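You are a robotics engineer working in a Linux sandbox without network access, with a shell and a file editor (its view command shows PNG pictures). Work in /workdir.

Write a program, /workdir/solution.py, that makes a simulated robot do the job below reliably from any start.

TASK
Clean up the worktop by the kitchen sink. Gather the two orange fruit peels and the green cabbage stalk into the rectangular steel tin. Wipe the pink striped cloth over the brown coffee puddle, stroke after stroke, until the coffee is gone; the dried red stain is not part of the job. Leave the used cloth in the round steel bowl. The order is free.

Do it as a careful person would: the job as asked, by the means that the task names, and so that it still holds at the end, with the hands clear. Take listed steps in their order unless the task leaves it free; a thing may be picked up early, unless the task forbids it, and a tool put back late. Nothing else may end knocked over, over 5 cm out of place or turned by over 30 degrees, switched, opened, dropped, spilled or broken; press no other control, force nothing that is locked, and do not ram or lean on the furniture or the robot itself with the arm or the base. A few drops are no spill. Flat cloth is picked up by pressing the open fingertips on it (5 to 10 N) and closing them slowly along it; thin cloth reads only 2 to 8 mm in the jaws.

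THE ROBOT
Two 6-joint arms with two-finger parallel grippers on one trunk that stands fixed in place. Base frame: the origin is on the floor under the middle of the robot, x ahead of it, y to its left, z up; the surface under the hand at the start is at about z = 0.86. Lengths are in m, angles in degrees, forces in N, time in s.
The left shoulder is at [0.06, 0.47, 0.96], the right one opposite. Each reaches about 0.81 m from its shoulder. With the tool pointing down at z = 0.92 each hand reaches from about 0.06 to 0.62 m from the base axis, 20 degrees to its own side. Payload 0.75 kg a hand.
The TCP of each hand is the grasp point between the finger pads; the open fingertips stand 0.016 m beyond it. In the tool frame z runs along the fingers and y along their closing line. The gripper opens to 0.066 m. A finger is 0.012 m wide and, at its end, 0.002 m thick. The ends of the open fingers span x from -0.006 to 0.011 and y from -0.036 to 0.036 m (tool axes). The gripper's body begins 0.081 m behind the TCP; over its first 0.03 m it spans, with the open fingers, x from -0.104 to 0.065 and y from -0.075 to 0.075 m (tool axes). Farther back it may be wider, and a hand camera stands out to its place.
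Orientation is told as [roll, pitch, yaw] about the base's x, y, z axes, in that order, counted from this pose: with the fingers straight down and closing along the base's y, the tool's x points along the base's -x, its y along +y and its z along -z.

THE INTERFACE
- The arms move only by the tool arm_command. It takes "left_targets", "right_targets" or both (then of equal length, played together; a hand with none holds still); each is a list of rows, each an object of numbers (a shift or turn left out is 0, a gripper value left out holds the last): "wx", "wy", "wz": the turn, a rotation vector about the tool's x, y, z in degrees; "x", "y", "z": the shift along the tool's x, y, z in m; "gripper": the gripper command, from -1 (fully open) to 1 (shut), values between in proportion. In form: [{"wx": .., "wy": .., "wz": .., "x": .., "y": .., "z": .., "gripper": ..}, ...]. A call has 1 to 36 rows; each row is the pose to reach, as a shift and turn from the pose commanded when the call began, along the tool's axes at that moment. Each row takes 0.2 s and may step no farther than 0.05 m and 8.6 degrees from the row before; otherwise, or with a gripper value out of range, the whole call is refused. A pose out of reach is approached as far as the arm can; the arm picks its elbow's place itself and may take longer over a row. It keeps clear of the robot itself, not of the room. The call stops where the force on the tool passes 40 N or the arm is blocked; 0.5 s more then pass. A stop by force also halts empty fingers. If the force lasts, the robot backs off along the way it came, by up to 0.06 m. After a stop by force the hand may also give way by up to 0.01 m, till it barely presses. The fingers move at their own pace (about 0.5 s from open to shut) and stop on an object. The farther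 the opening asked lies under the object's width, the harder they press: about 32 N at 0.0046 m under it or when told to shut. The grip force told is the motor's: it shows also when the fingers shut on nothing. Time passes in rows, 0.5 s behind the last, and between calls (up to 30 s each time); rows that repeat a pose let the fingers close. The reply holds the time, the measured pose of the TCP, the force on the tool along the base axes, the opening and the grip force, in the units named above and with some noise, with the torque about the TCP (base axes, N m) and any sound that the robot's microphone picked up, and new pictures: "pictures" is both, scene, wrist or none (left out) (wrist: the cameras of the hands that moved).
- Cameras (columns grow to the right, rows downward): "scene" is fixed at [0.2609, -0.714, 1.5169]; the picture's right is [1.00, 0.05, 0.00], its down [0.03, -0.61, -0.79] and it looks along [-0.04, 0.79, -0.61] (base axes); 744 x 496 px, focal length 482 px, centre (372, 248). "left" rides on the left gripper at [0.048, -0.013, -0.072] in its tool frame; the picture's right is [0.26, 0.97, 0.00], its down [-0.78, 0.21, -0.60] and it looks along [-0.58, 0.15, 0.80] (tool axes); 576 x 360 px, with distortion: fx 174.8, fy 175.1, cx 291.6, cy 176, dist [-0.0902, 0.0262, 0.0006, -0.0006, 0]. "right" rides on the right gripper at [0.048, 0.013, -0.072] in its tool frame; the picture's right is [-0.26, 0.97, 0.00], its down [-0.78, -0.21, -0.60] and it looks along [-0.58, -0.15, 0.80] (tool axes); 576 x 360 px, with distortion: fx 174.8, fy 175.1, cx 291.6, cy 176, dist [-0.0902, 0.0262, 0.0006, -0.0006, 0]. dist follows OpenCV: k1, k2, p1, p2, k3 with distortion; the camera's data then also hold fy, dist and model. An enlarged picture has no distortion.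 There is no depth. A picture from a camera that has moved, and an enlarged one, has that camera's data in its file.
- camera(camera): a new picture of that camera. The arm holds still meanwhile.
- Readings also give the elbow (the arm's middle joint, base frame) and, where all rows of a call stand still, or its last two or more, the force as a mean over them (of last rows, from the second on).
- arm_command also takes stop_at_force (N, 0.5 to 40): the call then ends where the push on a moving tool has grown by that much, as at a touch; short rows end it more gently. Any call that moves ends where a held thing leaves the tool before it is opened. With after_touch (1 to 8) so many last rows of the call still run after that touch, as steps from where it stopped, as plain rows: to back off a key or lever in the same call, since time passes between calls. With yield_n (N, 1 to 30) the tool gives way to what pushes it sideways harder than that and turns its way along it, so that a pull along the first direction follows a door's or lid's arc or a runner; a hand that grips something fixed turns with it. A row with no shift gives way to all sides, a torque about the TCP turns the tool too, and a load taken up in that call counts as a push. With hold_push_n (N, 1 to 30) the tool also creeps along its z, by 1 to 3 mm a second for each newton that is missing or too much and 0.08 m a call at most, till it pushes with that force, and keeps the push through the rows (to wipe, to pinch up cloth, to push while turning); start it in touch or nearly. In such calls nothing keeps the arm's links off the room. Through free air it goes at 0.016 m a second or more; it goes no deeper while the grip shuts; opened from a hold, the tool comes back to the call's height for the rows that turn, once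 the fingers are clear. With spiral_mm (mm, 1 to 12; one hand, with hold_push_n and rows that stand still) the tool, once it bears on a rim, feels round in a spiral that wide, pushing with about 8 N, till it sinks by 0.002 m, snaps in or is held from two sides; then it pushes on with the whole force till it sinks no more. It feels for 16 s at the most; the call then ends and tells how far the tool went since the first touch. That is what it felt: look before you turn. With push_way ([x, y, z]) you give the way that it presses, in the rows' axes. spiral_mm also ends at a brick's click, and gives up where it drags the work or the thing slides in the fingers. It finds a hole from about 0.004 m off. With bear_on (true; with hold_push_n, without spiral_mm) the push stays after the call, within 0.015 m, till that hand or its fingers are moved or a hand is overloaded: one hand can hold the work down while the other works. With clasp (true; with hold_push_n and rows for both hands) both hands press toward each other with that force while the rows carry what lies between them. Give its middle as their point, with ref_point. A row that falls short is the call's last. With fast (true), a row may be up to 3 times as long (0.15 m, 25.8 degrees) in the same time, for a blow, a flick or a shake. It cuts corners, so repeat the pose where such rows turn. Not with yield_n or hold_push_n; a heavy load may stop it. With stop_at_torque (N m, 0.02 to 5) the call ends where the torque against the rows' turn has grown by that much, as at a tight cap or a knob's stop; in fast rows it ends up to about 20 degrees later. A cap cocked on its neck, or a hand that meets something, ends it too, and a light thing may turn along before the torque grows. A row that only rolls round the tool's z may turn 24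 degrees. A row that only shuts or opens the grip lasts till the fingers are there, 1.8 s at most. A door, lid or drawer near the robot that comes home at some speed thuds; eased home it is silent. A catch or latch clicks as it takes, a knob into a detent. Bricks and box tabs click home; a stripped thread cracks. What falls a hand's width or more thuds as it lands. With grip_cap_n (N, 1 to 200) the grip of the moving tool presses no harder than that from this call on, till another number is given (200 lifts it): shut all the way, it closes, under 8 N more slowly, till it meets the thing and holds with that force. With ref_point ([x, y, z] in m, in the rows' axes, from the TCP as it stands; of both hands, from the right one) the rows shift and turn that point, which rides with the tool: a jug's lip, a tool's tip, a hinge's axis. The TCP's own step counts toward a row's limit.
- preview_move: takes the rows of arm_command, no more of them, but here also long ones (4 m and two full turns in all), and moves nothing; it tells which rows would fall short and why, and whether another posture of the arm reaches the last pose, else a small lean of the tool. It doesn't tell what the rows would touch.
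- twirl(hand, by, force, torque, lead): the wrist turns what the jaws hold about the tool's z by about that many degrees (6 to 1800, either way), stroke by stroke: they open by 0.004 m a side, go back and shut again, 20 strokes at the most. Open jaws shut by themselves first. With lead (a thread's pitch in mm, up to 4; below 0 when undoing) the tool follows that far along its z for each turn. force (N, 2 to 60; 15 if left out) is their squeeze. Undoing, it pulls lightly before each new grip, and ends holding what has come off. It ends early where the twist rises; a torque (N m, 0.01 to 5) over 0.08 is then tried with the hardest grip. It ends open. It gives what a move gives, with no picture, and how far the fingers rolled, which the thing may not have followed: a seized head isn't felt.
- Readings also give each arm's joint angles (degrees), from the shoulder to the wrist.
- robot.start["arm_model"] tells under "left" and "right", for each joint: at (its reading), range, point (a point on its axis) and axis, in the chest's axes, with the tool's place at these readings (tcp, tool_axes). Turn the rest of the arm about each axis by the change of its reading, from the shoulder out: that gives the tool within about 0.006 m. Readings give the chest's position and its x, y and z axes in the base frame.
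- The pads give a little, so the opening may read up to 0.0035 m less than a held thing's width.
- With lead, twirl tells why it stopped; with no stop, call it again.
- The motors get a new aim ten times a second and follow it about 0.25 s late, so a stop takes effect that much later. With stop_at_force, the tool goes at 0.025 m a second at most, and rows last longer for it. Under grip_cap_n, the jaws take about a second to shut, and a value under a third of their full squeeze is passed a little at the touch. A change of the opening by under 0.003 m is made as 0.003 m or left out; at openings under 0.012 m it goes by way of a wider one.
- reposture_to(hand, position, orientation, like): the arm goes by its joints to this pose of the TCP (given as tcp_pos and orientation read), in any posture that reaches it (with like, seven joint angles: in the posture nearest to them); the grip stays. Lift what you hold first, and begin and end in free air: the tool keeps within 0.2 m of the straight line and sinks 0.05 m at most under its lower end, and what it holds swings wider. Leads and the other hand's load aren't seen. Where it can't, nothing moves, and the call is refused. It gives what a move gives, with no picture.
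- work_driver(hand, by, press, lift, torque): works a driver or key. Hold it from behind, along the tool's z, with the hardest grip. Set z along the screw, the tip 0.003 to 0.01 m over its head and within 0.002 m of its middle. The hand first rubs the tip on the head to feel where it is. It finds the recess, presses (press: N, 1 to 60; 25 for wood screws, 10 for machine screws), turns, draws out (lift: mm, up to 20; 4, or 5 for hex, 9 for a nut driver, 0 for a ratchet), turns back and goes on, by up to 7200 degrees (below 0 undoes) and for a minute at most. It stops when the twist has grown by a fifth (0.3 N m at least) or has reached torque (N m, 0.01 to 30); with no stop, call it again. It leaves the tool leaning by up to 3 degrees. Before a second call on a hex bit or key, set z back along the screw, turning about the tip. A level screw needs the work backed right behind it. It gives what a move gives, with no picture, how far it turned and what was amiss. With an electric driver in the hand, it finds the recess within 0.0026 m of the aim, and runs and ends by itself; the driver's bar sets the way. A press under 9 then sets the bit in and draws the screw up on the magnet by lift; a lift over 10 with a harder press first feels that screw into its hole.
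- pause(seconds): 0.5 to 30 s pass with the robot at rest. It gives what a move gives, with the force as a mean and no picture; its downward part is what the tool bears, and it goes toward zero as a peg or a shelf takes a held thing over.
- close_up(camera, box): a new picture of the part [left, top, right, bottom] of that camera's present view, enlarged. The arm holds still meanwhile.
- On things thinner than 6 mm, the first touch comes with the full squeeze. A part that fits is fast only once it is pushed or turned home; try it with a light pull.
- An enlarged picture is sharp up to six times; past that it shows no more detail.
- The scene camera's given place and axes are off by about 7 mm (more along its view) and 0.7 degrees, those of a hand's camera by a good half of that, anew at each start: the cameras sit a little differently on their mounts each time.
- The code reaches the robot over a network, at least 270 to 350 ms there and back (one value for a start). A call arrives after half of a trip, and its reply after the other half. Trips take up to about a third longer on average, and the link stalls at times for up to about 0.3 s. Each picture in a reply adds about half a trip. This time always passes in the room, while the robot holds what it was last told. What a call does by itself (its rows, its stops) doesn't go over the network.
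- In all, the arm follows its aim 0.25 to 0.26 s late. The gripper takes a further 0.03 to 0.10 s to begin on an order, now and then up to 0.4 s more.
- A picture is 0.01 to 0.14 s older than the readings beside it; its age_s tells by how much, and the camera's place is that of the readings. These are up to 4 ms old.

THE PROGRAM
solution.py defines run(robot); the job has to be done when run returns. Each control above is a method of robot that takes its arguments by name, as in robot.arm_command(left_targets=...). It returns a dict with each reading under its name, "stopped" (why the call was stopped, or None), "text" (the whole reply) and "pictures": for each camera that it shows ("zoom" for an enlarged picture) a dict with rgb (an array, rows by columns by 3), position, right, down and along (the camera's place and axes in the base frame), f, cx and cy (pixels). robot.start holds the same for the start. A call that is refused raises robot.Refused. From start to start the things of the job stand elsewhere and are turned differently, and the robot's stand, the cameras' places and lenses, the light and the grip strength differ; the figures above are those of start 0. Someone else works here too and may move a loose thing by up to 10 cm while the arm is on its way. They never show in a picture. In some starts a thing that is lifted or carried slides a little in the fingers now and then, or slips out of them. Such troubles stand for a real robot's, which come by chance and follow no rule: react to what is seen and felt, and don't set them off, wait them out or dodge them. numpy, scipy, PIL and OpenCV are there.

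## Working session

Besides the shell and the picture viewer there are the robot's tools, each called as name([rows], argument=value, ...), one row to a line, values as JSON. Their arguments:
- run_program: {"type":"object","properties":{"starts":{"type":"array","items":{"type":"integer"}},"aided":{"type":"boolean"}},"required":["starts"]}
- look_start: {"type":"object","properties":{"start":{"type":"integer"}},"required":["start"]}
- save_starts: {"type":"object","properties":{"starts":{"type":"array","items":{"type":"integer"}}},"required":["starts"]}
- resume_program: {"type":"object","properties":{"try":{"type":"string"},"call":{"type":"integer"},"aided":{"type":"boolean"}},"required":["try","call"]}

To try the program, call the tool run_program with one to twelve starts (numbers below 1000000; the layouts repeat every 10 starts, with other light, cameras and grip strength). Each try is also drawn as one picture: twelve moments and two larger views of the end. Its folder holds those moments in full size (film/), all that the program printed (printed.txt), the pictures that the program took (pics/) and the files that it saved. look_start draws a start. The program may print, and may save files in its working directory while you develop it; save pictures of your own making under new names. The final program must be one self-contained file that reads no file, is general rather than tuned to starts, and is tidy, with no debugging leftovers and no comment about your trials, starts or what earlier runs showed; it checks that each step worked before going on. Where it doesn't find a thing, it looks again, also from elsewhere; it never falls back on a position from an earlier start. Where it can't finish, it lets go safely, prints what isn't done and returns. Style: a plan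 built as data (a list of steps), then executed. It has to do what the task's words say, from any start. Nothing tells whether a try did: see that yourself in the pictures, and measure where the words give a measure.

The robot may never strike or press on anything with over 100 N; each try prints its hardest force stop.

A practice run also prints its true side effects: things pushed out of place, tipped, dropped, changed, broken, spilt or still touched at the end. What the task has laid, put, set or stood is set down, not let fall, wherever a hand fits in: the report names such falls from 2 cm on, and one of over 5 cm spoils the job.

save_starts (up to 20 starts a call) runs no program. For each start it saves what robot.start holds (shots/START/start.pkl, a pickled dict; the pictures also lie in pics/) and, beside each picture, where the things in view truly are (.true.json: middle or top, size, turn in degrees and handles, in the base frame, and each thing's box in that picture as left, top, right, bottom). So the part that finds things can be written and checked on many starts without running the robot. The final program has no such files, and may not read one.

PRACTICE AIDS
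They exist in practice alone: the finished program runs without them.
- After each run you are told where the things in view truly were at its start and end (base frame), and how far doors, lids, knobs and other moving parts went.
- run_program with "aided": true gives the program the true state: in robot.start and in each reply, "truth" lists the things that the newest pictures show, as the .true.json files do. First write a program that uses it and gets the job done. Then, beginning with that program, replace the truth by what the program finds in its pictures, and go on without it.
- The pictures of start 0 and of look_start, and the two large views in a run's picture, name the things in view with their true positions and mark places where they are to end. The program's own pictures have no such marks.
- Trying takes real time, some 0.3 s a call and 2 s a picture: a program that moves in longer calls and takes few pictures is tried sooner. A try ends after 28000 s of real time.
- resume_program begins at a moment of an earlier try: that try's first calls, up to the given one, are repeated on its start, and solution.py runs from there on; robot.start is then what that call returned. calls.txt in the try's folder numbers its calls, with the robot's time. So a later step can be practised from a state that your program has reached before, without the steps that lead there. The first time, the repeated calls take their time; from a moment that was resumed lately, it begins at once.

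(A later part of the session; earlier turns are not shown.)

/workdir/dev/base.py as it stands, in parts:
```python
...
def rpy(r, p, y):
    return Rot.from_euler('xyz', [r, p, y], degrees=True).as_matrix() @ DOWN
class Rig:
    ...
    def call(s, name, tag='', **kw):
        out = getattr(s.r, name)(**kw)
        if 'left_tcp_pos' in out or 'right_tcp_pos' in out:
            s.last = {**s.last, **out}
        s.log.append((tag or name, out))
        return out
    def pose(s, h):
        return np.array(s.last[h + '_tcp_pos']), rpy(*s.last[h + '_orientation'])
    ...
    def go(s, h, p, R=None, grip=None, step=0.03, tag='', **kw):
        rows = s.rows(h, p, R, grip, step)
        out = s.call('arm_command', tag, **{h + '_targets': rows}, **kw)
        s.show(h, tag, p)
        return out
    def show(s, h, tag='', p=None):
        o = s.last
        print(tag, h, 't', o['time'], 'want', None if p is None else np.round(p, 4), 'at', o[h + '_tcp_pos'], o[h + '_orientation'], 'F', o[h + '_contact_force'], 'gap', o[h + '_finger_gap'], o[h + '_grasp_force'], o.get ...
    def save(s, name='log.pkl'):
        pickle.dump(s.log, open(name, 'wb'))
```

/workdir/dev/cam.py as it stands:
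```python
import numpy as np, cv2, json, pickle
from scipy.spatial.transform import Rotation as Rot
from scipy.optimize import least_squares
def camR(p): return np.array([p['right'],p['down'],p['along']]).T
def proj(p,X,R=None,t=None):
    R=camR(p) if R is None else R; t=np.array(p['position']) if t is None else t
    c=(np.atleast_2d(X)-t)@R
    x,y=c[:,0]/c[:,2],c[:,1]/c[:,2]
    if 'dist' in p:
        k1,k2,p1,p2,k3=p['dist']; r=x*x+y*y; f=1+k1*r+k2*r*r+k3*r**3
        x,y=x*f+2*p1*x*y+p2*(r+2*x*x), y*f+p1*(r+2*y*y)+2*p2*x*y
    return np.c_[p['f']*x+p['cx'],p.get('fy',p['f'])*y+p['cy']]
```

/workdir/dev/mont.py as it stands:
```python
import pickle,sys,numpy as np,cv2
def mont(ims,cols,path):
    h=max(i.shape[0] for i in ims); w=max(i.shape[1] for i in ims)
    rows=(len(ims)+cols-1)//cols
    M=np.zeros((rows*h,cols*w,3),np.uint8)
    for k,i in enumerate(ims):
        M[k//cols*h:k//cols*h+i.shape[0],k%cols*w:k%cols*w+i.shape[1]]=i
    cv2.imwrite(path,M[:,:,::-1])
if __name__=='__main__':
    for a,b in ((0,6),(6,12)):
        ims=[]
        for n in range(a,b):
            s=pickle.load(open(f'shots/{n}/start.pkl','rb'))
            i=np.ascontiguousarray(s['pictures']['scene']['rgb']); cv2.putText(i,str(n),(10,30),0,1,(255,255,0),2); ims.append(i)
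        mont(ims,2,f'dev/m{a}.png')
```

```bash
cd /workdir; cat > dev/lines.py <<'E'
import numpy as np, cv2
from scipy.spatial.transform import Rotation as Rot
from cam import *
LSD=cv2.createLineSegmentDetector(cv2.LSD_REFINE_STD,1.0,0.9)
def straighten(p,k=1.3):
    h,w=p['rgb'].shape[:2]
    K=np.array([[p['f'],0,p['cx']],[0,p.get('fy',p['f']),p['cy']],[0,0,1]])
    if 'dist' not in p: return p['rgb'],K,np.ones((h,w),bool)
    W,H=int(w*k*1.04),int(h*k*1.1)
    N=np.array([[p['f']*k,0,W/2],[0,p['f']*k,H/2],[0,0,1]])
    mx,my=cv2.initUndistortRectifyMap(K,np.array(p['dist']),None,N,(W,H),cv2.CV_32FC1)
    return cv2.remap(p['rgb'],mx,my,cv2.INTER_CUBIC,borderMode=cv2.BORDER_REPLICATE),N,(mx>2)&(mx<w-3)&(my>2)&(my<h-3)
def segs(p):
    im,K,ok=straighten(p)
    g=cv2.GaussianBlur(cv2.cvtColor(im,cv2.COLOR_RGB2GRAY),(0,0),1.0)
    g=(255*(g/255.)**0.7).astype(np.uint8)
    S=LSD.detect(g)[0].reshape(-1,4)
    L=np.hypot(S[:,0]-S[:,2],S[:,1]-S[:,3])
    m=((S[:,:2]+S[:,2:])/2).astype(int)
    keep=(L>18)&ok[m[:,1].clip(0,ok.shape[0]-1),m[:,0].clip(0,ok.shape[1]-1)]
    S=S[keep];L=L[keep]
    Ki=np.linalg.inv(K)
    a=np.c_[S[:,:2],np.ones(len(S))]@Ki.T;b=np.c_[S[:,2:],np.ones(len(S))]@Ki.T
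    a/=np.linalg.norm(a,axis=1)[:,None];b/=np.linalg.norm(b,axis=1)[:,None]
    n=np.cross(a,b);ang=np.linalg.norm(n,axis=1);n/=ang[:,None]
    return im,S,n,L,ang
def fit(p,draw=False):
    im,S,n,L,ang=segs(p)
    R=camR(p);n=n@R.T
    w=np.minimum(L,120)
    g=np.radians(np.arange(-8,8.1,1.0))
    G=np.stack(np.meshgrid(g,g,g),-1).reshape(-1,3)
    M=Rot.from_rotvec(G).as_matrix().astype(np.float32)
    e=np.abs(M@n.T.astype(np.float32)).min(1)
    sc=(np.exp(-(e/0.015)**2)*w).sum(1)-(np.degrees(G)**2).sum(1)*2
    v=G[sc.argmax()];D=Rot.from_rotvec(v).as_matrix()
    sig=0.002+0.25/L
    for it in range(15):
        m=n@D.T;k=np.abs(m).argmin(1);e=m[np.arange(len(m)),k]
        J=np.cross(m,np.eye(3)[k])
        s=sig*(2 if it<4 else 1)
        ww=1/s**2/(1+(e/(1.5*s))**2)**2
        H=(J*ww[:,None]).T@J+np.eye(3)/0.05**2
        d=-np.linalg.solve(H,J.T@(ww*e)+Rot.from_matrix(D).as_rotvec()/0.05**2)
        D=Rot.from_rotvec(d).as_matrix()@D
    sd=np.degrees(np.sqrt(np.diag(np.linalg.inv(H))))
    if draw:
        im=im.copy()
        for s_,kk,ee,sg in zip(S,k,e,sig):
            cv2.line(im,tuple(s_[:2].astype(int)),tuple(s_[2:].astype(int)),[(255,0,0),(0,255,0),(0,0,255)][kk] if abs(ee)<2*sg else (255,255,0),1)
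    return D,sd,im
E
cat > /tmp/b.py <<'E'
import sys,time; sys.path.insert(0,'dev')
from lines import *
from base import rpy
from mont import mont
for n in range(20):
    s=pickle.load(open(f'shots/{n}/start.pkl','rb'))
    for c in ('left','right'):
        p=s['pictures'][c]
        T=json.load(open(f'shots/{n}/pics/000_{c}.true.json'))['things']
        X=[];U=[]
        for t in T:
            b=t.get('box')
            if b and any(k in t['name'] for k in('button','dial','peel','stalk')) and b[0]>0 and b[1]>0 and b[2]<576 and b[3]<360:
                X.append(t['centre']);U.append([(b[0]+b[2])/2,(b[1]+b[3])/2])
        X=np.array(X);U=np.array(U)
        if len(X)<3: continue
        R=camR(p);tcp=np.array(s[c+'_tcp_pos'])
        t0=time.time();D,sd,im=fit(p,True)
        r=least_squares(lambda v:(proj(p,X,D@R,tcp+v+D@(p['position']-tcp))-U).ravel(),np.zeros(3),loss='soft_l1')
        print(n,c[0],len(X),'rot',Rot.from_matrix(D).as_rotvec(degrees=True).round(1),sd.round(2),'tcp',(r.x*1000).round(0),'rms',r.fun.std().round(1),round(time.time()-t0,2))
        if n==1 and c=='left': cv2.imwrite('dev/z.png',im[:,:,::-1])
E
python3 /tmp/b.py
```

```text
0 l 4 rot [-0.1 -1.9  0.4] [0.1  0.13 0.08] tcp [ 2. -7. -6.] rms 0.7 0.11
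0 r 5 rot [-1.5 -0.5  0. ] [0.1  0.13 0.07] tcp [ 6. -2.  1.] rms 1.9 0.06
1 l 4 rot [ 2.3 -1.3  1. ] [0.11 0.14 0.06] tcp [ 9. -1. -3.] rms 0.7 0.06
1 r 5 rot [ 2.4  0.5 -1.4] [0.11 0.16 0.07] tcp [-5.  4.  3.] rms 0.6 0.06
2 l 4 rot [0.2 3.5 0.7] [0.09 0.11 0.06] tcp [ 5.  7. -1.] rms 0.6 0.08
2 r 5 rot [ 0.9 -0.4 -3.9] [0.09 0.12 0.07] tcp [ 1. -0. -3.] rms 2.0 0.08
3 l 5 rot [0.7 3.4 1.5] [0.11 0.18 0.07] tcp [ 1.  5. -5.] rms 0.5 0.07
3 r 4 rot [0.2 2.5 0.2] [0.09 0.13 0.06] tcp [ 5. -5. -2.] rms 0.7 0.07
4 l 4 rot [ 2.1 -3.2 -2.8] [0.12 0.17 0.07] tcp [-0. -2. -6.] rms 0.7 0.07
4 r 5 rot [-0.5 -1.1  0.5] [0.1  0.12 0.07] tcp [-1. -3.  2.] rms 0.8 0.07
5 l 3 rot [ 0.7  0.7 -2.8] [0.09 0.15 0.08] tcp [ 0.  3. -3.] rms 0.3 0.05
5 r 5 rot [ 0.9 -3.   1.5] [0.08 0.15 0.07] tcp [-0.  5. -9.] rms 1.0 0.07
6 l 4 rot [ 0.2  1.  -0.9] [0.09 0.12 0.07] tcp [-3. -2. -5.] rms 0.6 0.06
6 r 5 rot [1.  0.3 2.8] [0.1  0.16 0.06] tcp [-11.   2.  -3.] rms 1.2 0.07
7 l 4 rot [-0.8  1.1 -2.6] [0.11 0.17 0.07] tcp [ 4. -7. -4.] rms 2.3 0.06
7 r 5 rot [-3.1 -0.8 -2.1] [0.1  0.15 0.08] tcp [ 4. -5.  0.] rms 1.2 0.06
8 l 3 rot [ 2.3 -1.5  0.8] [0.09 0.15 0.07] tcp [ 3. -1. -2.] rms 0.5 0.07
8 r 3 rot [ 0.6 -0.3  0.5] [0.08 0.11 0.12] tcp [ -2. -12.   1.] rms 1.3 0.07
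9 l 5 rot [-2.5  0.9 -0.4] [0.11 0.14 0.07] tcp [-6. -4.  3.] rms 1.8 0.06
9 r 5 rot [ 2.4  0.7 -1.2] [0.09 0.13 0.07] tcp [-3.  1. -1.] rms 1.2 0.07
10 l 4 rot [ 0.3 -1.9  0.4] [0.08 0.12 0.07] tcp [-5. -7.  5.] rms 0.5 0.07
10 r 5 rot [-1.  -0.7  0.2] [0.09 0.12 0.07] tcp [11. -3. -2.] rms 4.1 0.07
11 l 4 rot [ 1.7 -0.9  0.5] [0.1  0.15 0.07] tcp [ 5.  3. -8.] rms 0.3 0.06
11 r 5 rot [ 1.9  1.  -1.5] [0.09 0.13 0.06] tcp [ 3.  0. -4.] rms 1.9 0.07
12 l 4 rot [1.  3.6 0.7] [0.08 0.13 0.06] tcp [ 4.  1. -0.] rms 0.6 0.06
12 r 5 rot [ 0.2 -0.1 -3.7] [0.09 0.11 0.07] tcp [-12.  10.   5.] rms 0.8 0.07
13 l 4 rot [0.4 2.9 1.2] [0.1  0.12 0.05] tcp [ 1.  6. -4.] rms 0.4 0.06
13 r 5 rot [0.8 2.9 0.9] [0.11 0.14 0.07] tcp [  1. -10.   3.] rms 2.0 0.07
14 l 4 rot [ 2.  -3.4 -2.4] [0.1  0.17 0.08] tcp [  3.  -8. -11.] rms 0.8 0.07
14 r 5 rot [-0.4 -1.3  0.7] [0.1  0.11 0.07] tcp [-1.  0. -1.] rms 0.4 0.06
15 l 4 rot [ 1.   0.8 -2.9] [0.11 0.2  0.08] tcp [-6.  2. -2.] rms 1.3 0.06
15 r 5 rot [ 0.9 -2.3  1.7] [0.1  0.1  0.07] tcp [-0.  4. -2.] rms 1.2 0.07
16 l 4 rot [ 0.6  0.7 -1.8] [0.08 0.13 0.06] tcp [-5.  2. -0.] rms 0.8 0.06
16 r 5 rot [0.8 2.4 2.1] [0.09 0.16 0.07] tcp [-6. -7.  4.] rms 1.1 0.07
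17 l 3 rot [-0.8  0.1 -3.2] [0.08 0.15 0.07] tcp [ 6. -5.  5.] rms 0.8 0.07
18 l 3 rot [ 1.1 -1.6  1.2] [0.08 0.13 0.08] tcp [-2.  2. -3.] rms 0.7 0.06
19 l 4 rot [-2.3  0.8 -0.2] [0.09 0.13 0.08] tcp [-3. -0.  0.] rms 0.7 0.06
19 r 5 rot [ 0.5  1.2 -1.1] [0.09 0.13 0.06] tcp [-6.  9. 11.] rms 1.5 0.07
```

View /workdir/dev/z.png

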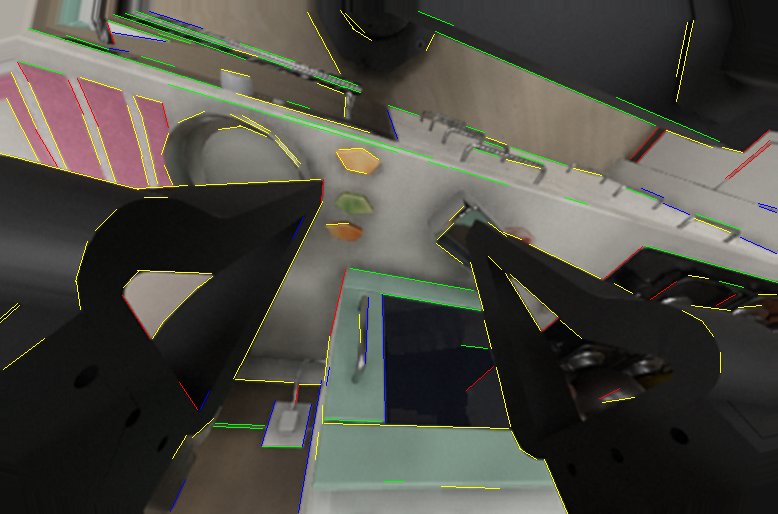

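```bash
cd /workdir; cat > /tmp/b.py <<'E'
import sys,time; sys.path.insert(0,'dev')
from lines import *
from base import rpy
from mont import mont
L=pickle.load(open('runs/002_start9/log.pkl','rb'))
X=np.array([[0.279, 0.149, 0.867],[0.412, 0.243, 0.867],[0.302, 0.243, 0.867]])
ims=[]
for t,o in L:
    if t not in('cal','start'): continue
    p=o['pictures']['left'];tcp=np.array(o['left_tcp_pos']);R=camR(p);Rt=rpy(*o['left_orientation'])
    D,sd,im=fit(p,True);ims.append(im)
    hsv=cv2.cvtColor(p['rgb'],cv2.COLOR_RGB2HSV)
    m=((hsv[...,1]>55)&(hsv[...,0]>8)&(hsv[...,0]<60)&(hsv[...,2]>70)).astype(np.uint8)
    m=cv2.morphologyEx(m,cv2.MORPH_OPEN,np.ones((3,3)))
    k,lab,st,ce=cv2.connectedComponentsWithStats(m)
    ce=ce[1:][st[1:,4]>60]
    u=proj(p,X,D@R,tcp+D@(p['position']-tcp))
    d=np.linalg.norm(u[:,None]-ce[None],axis=2);ok=d.min(1)<12;U=ce[d.argmin(1)]
    r=least_squares(lambda v:np.r_[(proj(p,X[ok],D@R,tcp+v+D@(p['position']-tcp))-U[ok]).ravel(),v*20],np.zeros(3),loss='soft_l1')
    print(np.array(o['left_joint angles']),'rot',Rot.from_matrix(D).as_rotvec(degrees=True).round(1),'tool',(Rt.T@Rot.from_matrix(D).as_rotvec(degrees=True)).round(1),sd.max().round(2),ok.sum(),'tcp',(r.x*1000).round(0),r.fun.std().round(1),(Rt.T@(p['position']-tcp)).round(4))
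E
python3 /tmp/b.py
```

```text
[37.8 -3.6  0.  85.2  0.2 98.9 37.7] rot [-2.5  0.9 -0.4] tool [2.5 0.9 0.4] 0.14 3 tcp [-7. -3. 10.] 0.1 [ 0.0488 -0.0115 -0.0729]
[51.9 -3.6  0.  89.3  0.1 93.7 51.8] rot [-1.9  1.8 -0.2] tool [1.9 1.8 0.1] 0.14 3 tcp [-7. -3. 11.] 0.1 [ 0.0487 -0.0115 -0.0732]
[ 5.220e+01 -2.300e+00  0.000e+00  1.042e+02  1.000e-01  7.790e+01
  5.200e+01] rot [-1.8  1.6  0.6] tool [ 1.8  1.6 -0.6] 0.14 3 tcp [-8. -5. 10.] 0.2 [ 0.0488 -0.0116 -0.0728]
[60.3 13.9  0.  84.5 -0.1 82.2 60.3] rot [-1.6  2.1  0.5] tool [ 1.6  2.1 -0.4] 0.12 3 tcp [-4. -4.  7.] 1.6 [ 0.049  -0.0115 -0.0728]
[ 60.5  14.1   0.   83.8   0.   82.9 105.4] rot [-1.8  1.9  0.1] tool [-0.1  2.6 -0.1] 0.14 3 tcp [-6. -7.  8.] 0.3 [ 0.0481 -0.0116 -0.0727]
[ 60.5  14.1   0.   83.4   0.   83.  150.4] rot [-1.6  2.2  0.1] tool [-2.2  1.6 -0.1] 0.16 2 tcp [-4. -7.  7.] 0.4 [ 0.0473 -0.0121 -0.073 ]
[60.5 14.1  0.  83.3 -0.2 82.8 61. ] rot [-1.5  2.2  0.5] tool [ 1.4  2.3 -0.5] 0.12 3 tcp [-5. -6.  7.] 1.5 [ 0.049  -0.0114 -0.0729]
[60.5 13.7  0.  84.   0.  82.3 15.6] rot [-1.6  2.1  0.7] tool [ 2.6  0.4 -0.7] 0.21 3 tcp [-6. -5.  6.] 0.5 [ 0.0498 -0.0127 -0.0729]
[ 60.4  13.5   0.   84.    0.2  82.7 -29.8] rot [-1.   4.4  1. ] tool [ 4.4 -1.  -0.9] 0.21 1 tcp [ 1. -6. -0.] 0.1 [ 0.0496 -0.0138 -0.073 ]
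[53.  19.7  0.  74.2 15.9 96.6 52.2] rot [-2.2  1.7  0.1] tool [2.1 1.7 0.6] 0.17 2 tcp [-5. -7. 15.] 0.5 [ 0.0493 -0.0117 -0.073 ]
[ 64.8  12.3   0.   89.6 -18.2  72.2  69.9] rot [-1.1  2.9  0.8] tool [ 0.8  2.9 -1. ] 0.13 2 tcp [-7. -4.  3.] 0.1 [ 0.0487 -0.0115 -0.073 ]
[61.  13.6  0.  90.7 -1.2 73.3 61. ] rot [-1.4  1.9  0.7] tool [ 1.4  1.9 -0.8] 0.14 2 tcp [-0. -2. -2.] 1.4 [ 0.0493 -0.0117 -0.0728]
```

```bash
cd /workdir; cat > /tmp/b.py <<'E'
import sys,time; sys.path.insert(0,'dev')
from lines import *
for n in range(20):
    s=pickle.load(open(f'shots/{n}/start.pkl','rb'))
    T=json.load(open(f'shots/{n}/pics/000_right.true.json'))['things']
    cl=[t for t in T if t['name']=='dish cloth'][0]['centre']
    p=s['pictures']['scene']
    xs=np.arange(0.2,0.55,0.002);ys=np.arange(-0.6,-0.25,0.002)
    G=np.stack(np.meshgrid(xs,ys,[0.86],indexing='ij'),-1).reshape(-1,3)
    u=proj(p,G).astype(np.float32).reshape(len(xs),len(ys),2)
    im=cv2.remap(p['rgb'],u[...,0],u[...,1],1)
    hsv=cv2.cvtColor(im,cv2.COLOR_RGB2HSV)
    m=((hsv[...,1]>130)&(hsv[...,0]>5)&(hsv[...,0]<25)&(hsv[...,2]>40)).astype(np.uint8)
    k,lab,st,ce=cv2.connectedComponentsWithStats(m)
    if k<2: print(n,'none');continue
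    i=1+st[1:,4].argmax()
    c=np.array([xs[0]+ce[i,1]*.002,ys[0]+ce[i,0]*.002])
    print(n,c.round(3),(c-cl[:2]).round(3),st[i,2:4]*2,st[i,4]*4,np.median(im[lab==i],0))
E
python3 /tmp/b.py
cat > dev/e2.py <<'E'
def zoom_at(g, P, half=60):
    p = g.r.start['pictures']['scene']; d = np.array(P) - p['position']
    u = p['cx'] + p['f'] * d @ p['right'] / (d @ p['along']); v = p['cy'] + p['f'] * d @ p['down'] / (d @ p['along'])
    box = [max(0, u - 1.5 * half), max(0, v - half), min(744, u + 1.5 * half), min(496, v + half)]
    return g.call('close_up', 'zoom', camera='scene', box=[int(b) for b in box])
def run(robot):
    g = Rig(robot)
    try:
        P = np.array([0.2, 0.2, 1.02]); cam = robot.start['pictures']['scene']['position']
        x = cam - P - [0, 0, 0.05]; x /= np.linalg.norm(x); y = np.cross([0, 0, -1], x); y /= np.linalg.norm(y); z = np.cross(x, y)
        R = np.array([x, y, z]).T
        g.go('left', P, R, grip=-0.2); g.go('left', P, R, grip=-0.2); zoom_at(g, P - z * 0.07, 85)
        R = np.array([-y, x, z]).T
        g.go('left', P, R); g.go('left', P, R); zoom_at(g, P - z * 0.07, 85)
        g.go('left', [0.25, 0.4, 1.1], rpy(0, 0, 0), grip=-1)
        C = np.array([0.353, -0.153, 0.861]); R = rpy(0, 0, -90)
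        g.go('right', [0.33, -0.153, 1.05], R, pictures='wrist', tag='look')
        g.go('right', C + [0, 0, 0.06], R); g.go('right', C + [0, 0, 0.04], R, pictures='wrist', tag='look')
        o = g.go('right', C + [0, 0, 0.0], R, step=0.004, stop_at_force=8, tag='touch'); print(o['text'][:300])
        zoom_at(g, C)
        rows = [{'gripper': -1.0}] * 6 + [{'gripper': float(a)} for a in np.linspace(-1, 1, 16)] + [{'gripper': 1.0}] * 3
        o = g.call('arm_command', right_targets=rows, hold_push_n=7, pictures='wrist'); g.show('right', 'pinch'); print(o['text'][:300])
        zoom_at(g, C)
        g.go('right', C + [0, 0, 0.16], R, step=0.02, pictures='wrist', tag='lift')
        zoom_at(g, C + [0, 0, 0.1], 80)
    finally:
        g.save()
E
cat dev/base.py dev/e2.py > solution.py
```

```text
0 [ 0.355 -0.379] [ 0.002 -0.176] [54 76] 3152 [109.  66.  26.]
1 [ 0.391 -0.426] [-0.012 -0.173] [70 74] 2772 [104.  53.  21.]
2 [ 0.353 -0.372] [-0.    -0.169] [74 72] 3592 [74. 49. 19.]
3 [ 0.393 -0.424] [-0.01  -0.171] [72 72] 3516 [122.  79.  43.]
4 [ 0.357 -0.378] [ 0.004 -0.175] [72 72] 3452 [99. 52. 18.]
5 [ 0.288 -0.375] [-0.015 -0.172] [72 72] 3412 [97. 64. 40.]
6 none
7 [ 0.315 -0.421] [ 0.012 -0.168] [70 74] 3528 [100.   59.   30.5]
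8 [ 0.287 -0.417] [-0.016 -0.164] [68 68] 3140 [85. 57. 33.]
9 [ 0.334 -0.312] [-0.019 -0.159] [2 2] 4 [84. 57. 41.]
10 [ 0.318 -0.337] [-0.035 -0.134] [38 12] 368 [95.5 58.  27. ]
11 [ 0.408 -0.425] [ 0.005 -0.172] [72 74] 3540 [103.  64.  26.]
12 [ 0.345 -0.38 ] [-0.008 -0.177] [72 72] 3432 [84. 45. 14.]
13 [ 0.379 -0.421] [-0.024 -0.168] [68 70] 3180 [110.  67.  32.]
14 [ 0.356 -0.379] [ 0.003 -0.176] [68 60] 2884 [94. 56. 23.]
15 [ 0.29  -0.365] [-0.013 -0.162] [72 72] 3440 [95. 60. 35.]
16 [ 0.35  -0.419] [-0.003 -0.166] [72 74] 3652 [119.  78.  44.]
17 [ 0.295 -0.419] [-0.008 -0.166] [72 72] 3516 [109.  68.  38.]
18 [ 0.323 -0.415] [ 0.02  -0.162] [42 40] 612 [127.  78.  44.]
19 [ 0.349 -0.299] [-0.004 -0.146] [72 72] 3540 [105.  63.  37.]
```

run_program(starts=[9], aided=true)

```text
start 9: the program ran to its end; ended at 39 s after 16 calls; force stops 0; side effects: dish cloth is still touched; dish cloth was laid on the spill, not wiped over it; picture: runs/003_start9/film.png
truly, at the start (base frame, m): fruit peel middle [0.279, 0.149, 0.867], turned -90.0 degrees; steel loaf tin middle [0.375, 0.377, 0.89], turned 145.0 degrees; cabbage stalk middle [0.412, 0.243, 0.867], turned 48.0 degrees; fruit peel middle [0.302, 0.243, 0.867], turned 143.0 degrees; dish cloth middle [0.353, -0.153, 0.861], its own corners [[0.279, -0.073, 0.861], [0.274, -0.222, 0.862], [0.424, -0.23, 0.861], [0.428, -0.08, 0.862]], 100% lying open; scrap bowl middle [0.34, 0.02, 0.88], turned -90.0 degrees; UV steriliser start button middle [0.474, 0.21, 1.175], slid to -0.0 (shut 0.0, open 0.002); steriliser door middle [0.466, 0.326, 1.009], turned to 0.0 degrees (shut 0.0, open 100.0); food waste dryer start button middle [0.468, -0.18, 1.03], slid to -0.0 (shut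 0.0, open 0.002); UV steriliser middle [0.615, 0.33, 1.035], turned -90.0 degrees; food waste dryer lid middle [0.598, -0.12, 1.124], turned to -0.0 degrees (shut 0.0, open 95.0); food waste dryer middle [0.6, -0.12, 0.97], turned -90.0 degrees; dishwasher program dial middle [0.256, -0.048, 0.737], turned to 0.0 degrees (shut 0.0, open 240.0); dial middle [0.43, 0.63, 0.908], turned to 0.0 degrees (shut 0.0, open 355.0); cutlery drawer middle [0.461, 0.411, 0.718], slid to 0.0 (shut 0.0, open 0.39); pepper mill middle [0.55, 0.6, 0.95], turned -90.0 degrees
truly, at the end (base frame, m): fruit peel middle [0.279, 0.149, 0.867], turned -90.0 degrees; steel loaf tin middle [0.375, 0.377, 0.89], turned 145.0 degrees; cabbage stalk middle [0.412, 0.243, 0.867], turned 48.0 degrees; fruit peel middle [0.302, 0.243, 0.867], turned 143.0 degrees; dish cloth middle [0.348, -0.149, 0.95], its own corners [[0.362, -0.092, 0.919], [0.33, -0.184, 0.91], [0.327, -0.192, 0.901], [0.357, -0.1, 0.904]], 20% lying open; scrap bowl middle [0.34, 0.02, 0.88], turned -90.0 degrees; food waste dryer start button middle [0.468, -0.18, 1.03], slid to -0.0 (shut 0.0, open 0.002); steriliser door middle [0.466, 0.326, 1.009], turned to 0.0 degrees (shut 0.0, open 100.0); food waste dryer middle [0.6, -0.12, 0.97], turned -90.0 degrees; food waste dryer lid middle [0.598, -0.12, 1.124], turned to -0.0 degrees (shut 0.0, open 95.0); dishwasher program dial middle [0.256, -0.048, 0.737], turned to 0.0 degrees (shut 0.0, open 240.0); UV steriliser start button middle [0.474, 0.21, 1.175], slid to -0.0 (shut 0.0, open 0.002); dial middle [0.43, 0.63, 0.908], turned to 0.0 degrees (shut 0.0, open 355.0); kitchen timer middle [0.43, 0.63, 0.877], turned -90.0 degrees; UV steriliser middle [0.615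, 0.33, 1.035], turned -90.0 degrees; pepper mill middle [0.55, 0.6, 0.95], turned -90.0 degrees
truly, parts that move: UV steriliser start button slides from 0 (shut) to 2 (open) mm: -0 at the start, -0 to -0 on the way, -0 at the end; steriliser door turns from 0 (shut) to 100 (open) degrees: 0 at the start, 0 to 0 on the way, 0 at the end; food waste dryer start button slides from 0 (shut) to 2 (open) mm: -0 at the start, -0 to -0 on the way, -0 at the end; food waste dryer lid turns from 0 (shut) to 95 (open) degrees: -0 at the start, -0 to -0 on the way, -0 at the end; dishwasher program dial turns from 0 (shut) to 240 (open) degrees: 0 at the start, 0 to 0 on the way, 0 at the end; dial turns from 0 (shut) to 355 (open) degrees: 0 at the start, 0 to 0 on the way, 0 at the end; cutlery drawer slides from 0 (shut) to 390 (open) mm: 0 at the start, 0 to 0 on the way, 0 at the end
 left t 2.0 want [0.2  0.2  1.02] at [0.2045, 0.1999, 1.024] [-0.2, 31.5, -18.4] F [1.7, -1.0, 3.9] gap 0.0399 0.0 None
 left t 3.1 want [0.2  0.2  1.02] at [0.1986, 0.1998, 1.0197] [-0.2, 33.4, -19.2] F [2.5, -0.7, 5.1] gap 0.0399 0.0 None
 left t 7.2 want [0.2  0.2  1.02] at [0.1974, 0.2, 1.0185] [34.0, 0.0, 70.3] F [-1.4, 1.6, 2.0] gap 0.0399 0.0 None
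 left t 8.3 want [0.2  0.2  1.02] at [0.1979, 0.1998, 1.0181] [33.8, -0.4, 71.1] F [-3.3, 2.4, 0.5] gap 0.0399 0.0 None
 left t 12.3 want [0.25 0.4  1.1 ] at [0.2498, 0.4002, 1.0991] [-0.1, 0.3, 0.4] F [7.0, -4.0, 6.3] gap 0.0659 0.0 None
look right t 15.8 want [ 0.33  -0.153  1.05 ] at [0.3305, -0.1512, 1.0439] [-0.7, -0.7, -89.6] F [13.4, 16.7, 7.4] gap 0.0659 0.2 None
 right t 17.9 want [ 0.353 -0.153  0.921] at [0.3535, -0.1526, 0.9373] [1.2, 1.4, -90.4] F [1.7, 2.7, 6.6] gap 0.0659 0.1 None
look right t 19.1 want [ 0.353 -0.153  0.901] at [0.3537, -0.152, 0.9012] [-0.1, 0.2, -90.0] F [1.6, 3.3, 6.4] gap 0.0659 0.0 None
touch right t 22.2 want [ 0.353 -0.153  0.861] at [0.355, -0.1508, 0.8766] [0.4, 0.7, -90.0] F [-1.0, -1.8, -0.1] gap 0.0659 0.1 stopped in row 10 (right hand): the force on the tool changed by as much as was asked; the commanded pose now lies on the row's line, as far along as the tool got
time: 22.2
left_tcp_pos: [0.2496, 0.4011, 1.0989]
left_orientation: [-0.3, 0.3, 0.5]
left_contact_force: [0.0, -0.5, -2.4]
left_torque: [-0.05, -0.24, 0.02]
left_finger_gap: 0.0659
left_grasp_force: 0.0
left_joint angles: [19.7, -29.1, 0.0, 110.0, 0.4, 99.3, 20.2]
left_elbow: [-0.028, 0.5022, 1.2511
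pinch right t 34.5 want None at [0.356, -0.1462, 0.8764] [1.3, 1.8, -90.1] F [1.3, 2.8, 11.8] gap 0.0023 8.2 None
time: 34.5
left_tcp_pos: [0.2496, 0.4011, 1.0993]
left_orientation: [-0.3, 0.3, 0.5]
left_contact_force: [-0.4, -0.3, -1.2]
left_mean force: [-0.33, -0.1, -1.46]
left_torque: [-0.04, -0.12, 0.01]
left_finger_gap: 0.0659
left_grasp_force: 0.0
left_joint angles: [19.6, -29.1, 0.0, 109.9, 0.4, 99.4, 20
lift right t 37.8 want [ 0.353 -0.153  1.021] at [0.3536, -0.1554, 0.9939] [-2.4, -2.5, -89.7] F [-1.5, 0.1, -9.0] gap 0.0023 7.9 None
```

```bash
cd /workdir; cat > dev/show.py <<'E'
import sys; sys.path.insert(0,'/workdir/dev')
from mont import *
def show(run,sel=None,cols=3,w=500,cams=None):
    L=pickle.load(open(f'/workdir/runs/{run}/log.pkl','rb'))
    ims=[]
    for k,(t,o) in enumerate(L):
        if k==0: continue
        for c,p in o.get('pictures',{}).items():
            if cams and c not in cams: continue
            i=p['rgb']; i=cv2.resize(i,(w,int(w*i.shape[0]/i.shape[1])),interpolation=cv2.INTER_AREA); cv2.putText(i,f'{len(ims)} {t}',(5,18),0,0.6,(255,255,0),2); ims.append(i)
    print(len(ims))
    if sel is not None: ims=[ims[i] for i in sel if i<len(ims)]
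    mont(ims,cols,'/workdir/dev/z.png')
E
python3 - <<'E'
import sys; sys.path.insert(0,'/workdir/dev')
from show import *
from cam import *
from base import rpy
L=pickle.load(open('runs/003_start9/log.pkl','rb'))
ims=[]
last=None
for t,o in L:
    if 'left_tcp_pos' in o: last=o
    if t=='zoom' and len(ims)<2:
        p=o['pictures']['zoom'];im=np.ascontiguousarray(p['rgb']);R=rpy(*last['left_orientation']);T=np.array(last['left_tcp_pos'])
        im=(255*(im/255.)**0.6).astype(np.uint8)
        a=1 if not ims else 0
        for z in np.arange(-0.14,0.021,0.02):
            for s in np.arange(-0.12,0.121,0.02):
                v=np.zeros(3);v[2]=z;v[a]=s
                u=proj(p,T+R@v)[0]
                cv2.circle(im,tuple(u.round().astype(int)),2,(255,0,0) if abs(z)+abs(s)<1e-6 else (255,255,0),-1)
        ims.append(im)
mont(ims,2,'dev/z2.png')
show('003_start9',range(2,9),cols=4,w=420)
E
```

```text
9
```

View /workdir/dev/z2.png

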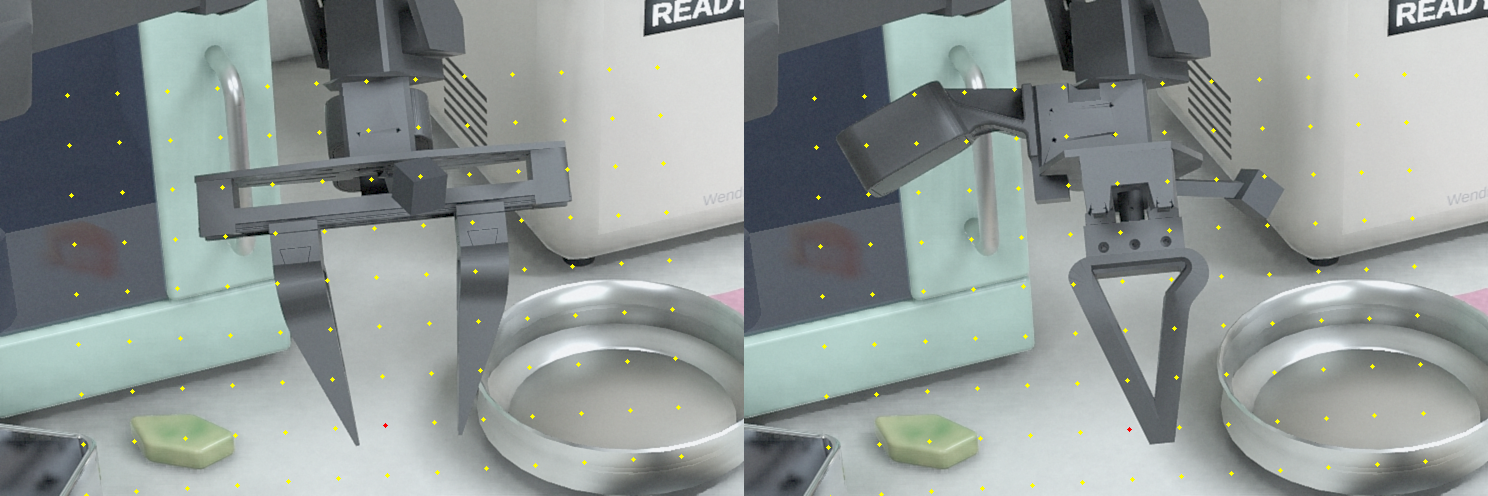

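View /workdir/dev/z.png

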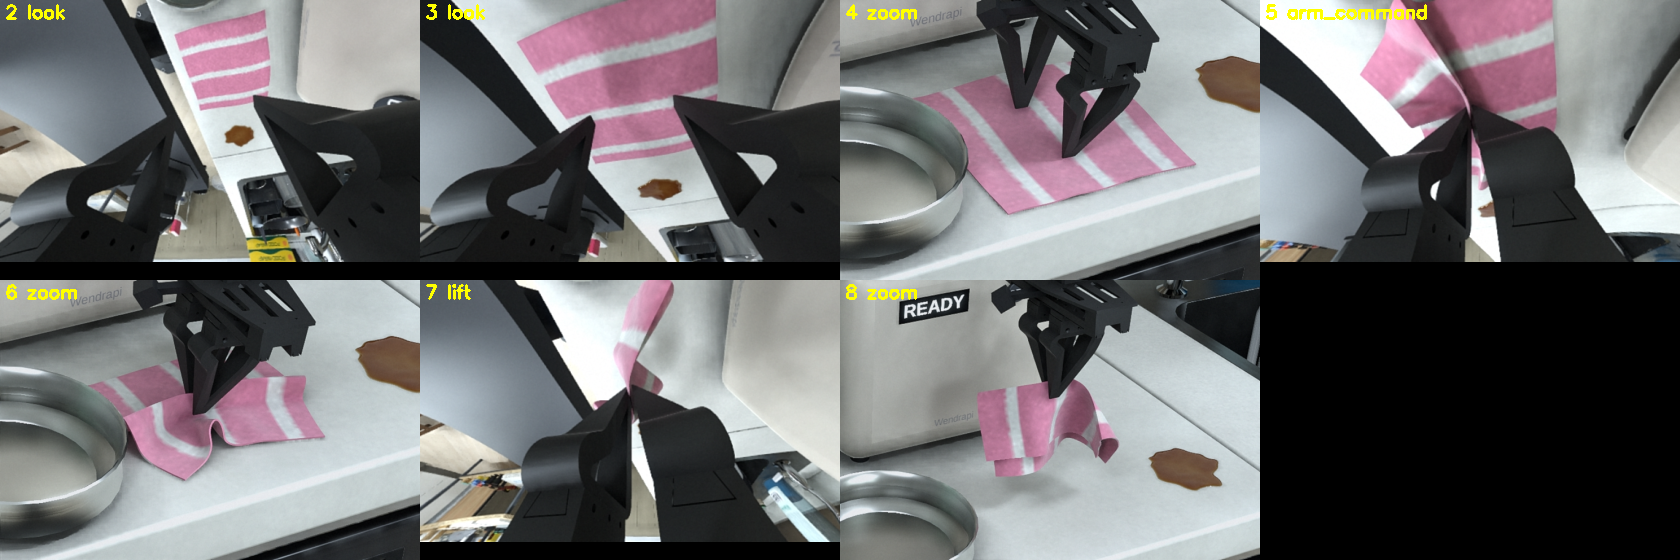

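```bash
cd /workdir; cat runs/003_start9/calls.txt | tr '\n' ';'; cat > dev/e3.py <<'E'
SC = dict(position=np.array([-0.4202,  0.4122,  1.4983]), right=np.array([-0.4221, -0.9065,  0.]), down=np.array([-0.4623,  0.2153, -0.8602]), along=np.array([ 0.7798, -0.3631, -0.51]), f=681.4, cx=372, cy=248)
def zoom_at(g, P, half=60):
    p = SC; d = np.array(P) - p['position']
    u = p['cx'] + p['f'] * d @ p['right'] / (d @ p['along']); v = p['cy'] + p['f'] * d @ p['down'] / (d @ p['along'])
    box = [max(0, u - 1.5 * half), max(0, v - half), min(744, u + 1.5 * half), min(496, v + half)]
    return g.call('close_up', 'zoom', camera='scene', box=[int(b) for b in box])
def run(robot):
    g = Rig(robot)
    try:
        P = np.array([0.353, -0.323, 0.877])
        for y in (-0.22, -0.42, -0.22, -0.42, -0.22):
            o = g.go('right', [0.353, y, g.pose('right')[0][2]], None, step=0.015, hold_push_n=5, tag='wipe')
            zoom_at(g, P)
        g.go('right', [0.353, -0.2, 1.02], rpy(0, 0, -90), step=0.02, pictures='wrist', tag='lift')
        zoom_at(g, P + [0, 0.05, 0.05], 80)
    finally:
        g.save()
E
cat dev/base.py dev/e3.py > solution.py
```

```text
1 2.0 s arm_command;2 3.1 s arm_command;3 3.5 s close_up;4 7.2 s arm_command;5 8.3 s arm_command;6 8.8 s close_up;7 12.3 s arm_command;8 15.8 s arm_command;9 17.9 s arm_command;10 19.1 s arm_command;11 22.2 s arm_command;12 22.7 s close_up;13 34.5 s arm_command;14 35.1 s close_up;15 37.8 s arm_command;16 38.4 s close_up;
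```

resume_program(try="003_start9", call=13)

```text
start 9: the program ran to its end; ended at 58 s after 12 calls; force stops 0; side effects: dish cloth is still touched; picture: runs/004_start9/film.png
truly, at the start (base frame, m): fruit peel middle [0.279, 0.149, 0.867], turned -90.0 degrees; steel loaf tin middle [0.375, 0.377, 0.89], turned 145.0 degrees; cabbage stalk middle [0.412, 0.243, 0.867], turned 48.0 degrees; fruit peel middle [0.302, 0.243, 0.867], turned 143.0 degrees; dish cloth middle [0.353, -0.153, 0.861], its own corners [[0.279, -0.073, 0.861], [0.274, -0.222, 0.862], [0.424, -0.23, 0.861], [0.428, -0.08, 0.862]], 100% lying open; scrap bowl middle [0.34, 0.02, 0.88], turned -90.0 degrees; UV steriliser start button middle [0.474, 0.21, 1.175], slid to -0.0 (shut 0.0, open 0.002); steriliser door middle [0.466, 0.326, 1.009], turned to 0.0 degrees (shut 0.0, open 100.0); food waste dryer start button middle [0.468, -0.18, 1.03], slid to -0.0 (shut 0.0, open 0.002); UV steriliser middle [0.615, 0.33, 1.035], turned -90.0 degrees; food waste dryer lid middle [0.598, -0.12, 1.124], turned to -0.0 degrees (shut 0.0, open 95.0); food waste dryer middle [0.6, -0.12, 0.97], turned -90.0 degrees; dishwasher program dial middle [0.256, -0.048, 0.737], turned to 0.0 degrees (shut 0.0, open 240.0); dial middle [0.43, 0.63, 0.908], turned to 0.0 degrees (shut 0.0, open 355.0); cutlery drawer middle [0.461, 0.411, 0.718], slid to 0.0 (shut 0.0, open 0.39); pepper mill middle [0.55, 0.6, 0.95], turned -90.0 degrees
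truly, at the end (base frame, m): fruit peel middle [0.279, 0.149, 0.867], turned -90.0 degrees; steel loaf tin middle [0.375, 0.377, 0.89], turned 145.0 degrees; cabbage stalk middle [0.412, 0.243, 0.867], turned 48.0 degrees; fruit peel middle [0.302, 0.243, 0.867], turned 143.0 degrees; dish cloth middle [0.352, -0.193, 0.954], its own corners [[0.37, -0.14, 0.923], [0.349, -0.21, 0.918], [0.359, -0.255, 0.91], [0.357, -0.149, 0.906]], 22% lying open; scrap bowl middle [0.34, 0.02, 0.88], turned -90.0 degrees; food waste dryer start button middle [0.468, -0.18, 1.03], slid to -0.0 (shut 0.0, open 0.002); steriliser door middle [0.466, 0.326, 1.009], turned to 0.0 degrees (shut 0.0, open 100.0); food waste dryer middle [0.6, -0.12, 0.97], turned -90.0 degrees; food waste dryer lid middle [0.598, -0.12, 1.124], turned to -0.0 degrees (shut 0.0, open 95.0); UV steriliser start button middle [0.474, 0.21, 1.175], slid to -0.0 (shut 0.0, open 0.002); dishwasher program dial middle [0.256, -0.048, 0.737], turned to 0.0 degrees (shut 0.0, open 240.0); dial middle [0.43, 0.63, 0.908], turned to 0.0 degrees (shut 0.0, open 355.0); kitchen timer middle [0.43, 0.63, 0.877], turned -90.0 degrees; UV steriliser middle [0.615, 0.33, 1.035], turned -90.0 degrees; pepper mill middle [0.55, 0.6, 0.95], turned -90.0 degrees
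truly, parts that move: UV steriliser start button slides from 0 (shut) to 2 (open) mm: -0 at the start, -0 to -0 on the way, -0 at the end; steriliser door turns from 0 (shut) to 100 (open) degrees: 0 at the start, 0 to 0 on the way, 0 at the end; food waste dryer start button slides from 0 (shut) to 2 (open) mm: -0 at the start, -0 to -0 on the way, -0 at the end; food waste dryer lid turns from 0 (shut) to 95 (open) degrees: -0 at the start, -0 to -0 on the way, -0 at the end; dishwasher program dial turns from 0 (shut) to 240 (open) degrees: 0 at the start, 0 to 0 on the way, 0 at the end; dial turns from 0 (shut) to 355 (open) degrees: 0 at the start, 0 to 0 on the way, 0 at the end; cutlery drawer slides from 0 (shut) to 390 (open) mm: 0 at the start, 0 to 0 on the way, 0 at the end; drinking water tap lever turns from 0 (shut) to 90 (open) degrees: -0 at the start, -0 to -0 on the way, -0 at the end
wipe right t 36.7 want [ 0.353  -0.22    0.8765] at [0.3548, -0.2168, 0.8765] [1.2, 1.7, -90.0] F [10.6, 12.3, 11.7] gap 0.0023 8.7 None
wipe right t 41.0 want [ 0.353  -0.42    0.8765] at [0.3551, -0.4202, 0.8767] [1.3, 1.8, -89.9] F [12.5, 7.9, 12.5] gap 0.0023 7.8 None
wipe right t 45.3 want [ 0.353  -0.22    0.8767] at [0.3514, -0.2312, 0.8766] [1.4, 1.3, -90.2] F [-8.2, -12.4, 9.9] gap 0.0023 8.7 None
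wipe right t 49.4 want [ 0.353  -0.42    0.8766] at [0.3555, -0.4093, 0.8766] [1.3, 1.7, -89.9] F [13.1, 8.0, 12.8] gap 0.0023 7.6 None
wipe right t 53.5 want [ 0.353  -0.22    0.8766] at [0.3517, -0.2303, 0.8764] [1.4, 1.3, -90.2] F [-8.9, -12.3, 9.7] gap 0.0023 8.0 None
lift right t 56.7 want [ 0.353 -0.2    1.02 ] at [0.3522, -0.1972, 0.9987] [-2.2, -1.6, -89.9] F [-1.3, -2.4, -8.9] gap 0.0023 7.9 None
```

```bash
cd /workdir; python3 -c "
import sys; sys.path.insert(0,'dev')
from show import *
show('004_start9',cols=4,w=420)"
```

```text
7
```

View /workdir/dev/z.png

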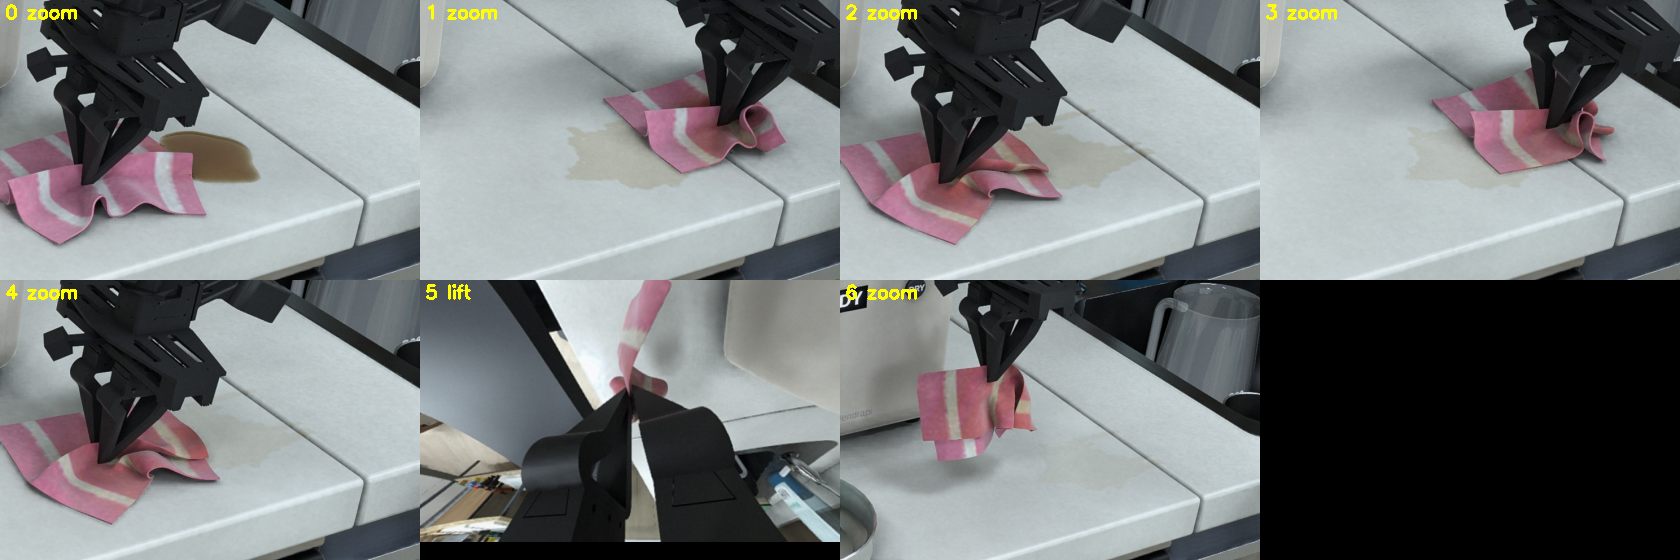

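```bash
cd /workdir; python3 - <<'E'
s=open('dev/e3.py').read()
s=s[:s.index('def run')]+'''def run(robot):
    g = Rig(robot)
    try:
        P = np.array([0.353, -0.34, 0.86])
        for rep in range(6):
            for x, y in ((0.353, -0.42), (0.353, -0.22)) if rep < 1 else ((0.328, -0.24), (0.328, -0.43), (0.378, -0.43), (0.378, -0.24)) if rep % 2 else ((0.353, -0.43), (0.353, -0.22)):
                o = g.go('right', [x, y, g.pose('right')[0][2]], None, step=0.015, hold_push_n=5, tag='wipe')
            o = g.go('right', [0.353, -0.15, g.pose('right')[0][2]], None, step=0.015, hold_push_n=5, tag='wipe')
            zoom_at(g, P, 50)
        g.go('right', [0.353, -0.2, 1.02], rpy(0, 0, -90), step=0.02, tag='lift')
        g.go('right', [0.33, -0.39, 1.02], rpy(0, 0, -90), step=0.02, pictures='wrist', tag='lift')
        g.go('right', [0.28, -0.33, 1.06], rpy(0, 0, 0), step=0.02, pictures='wrist', tag='lift')
        g.go('right', [0.33, -0.33, 1.06], rpy(0, -20, 0), step=0.02, pictures='wrist', tag='lift')
    finally:
        g.save()
'''
open('dev/e3.py','w').write(s)
E
sed -i "s/s.show(h, tag, p)/if tag != 'wipe': s.show(h, tag, p)/" dev/base.py
cat dev/base.py dev/e3.py > solution.py
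```

```text
(no output)
```

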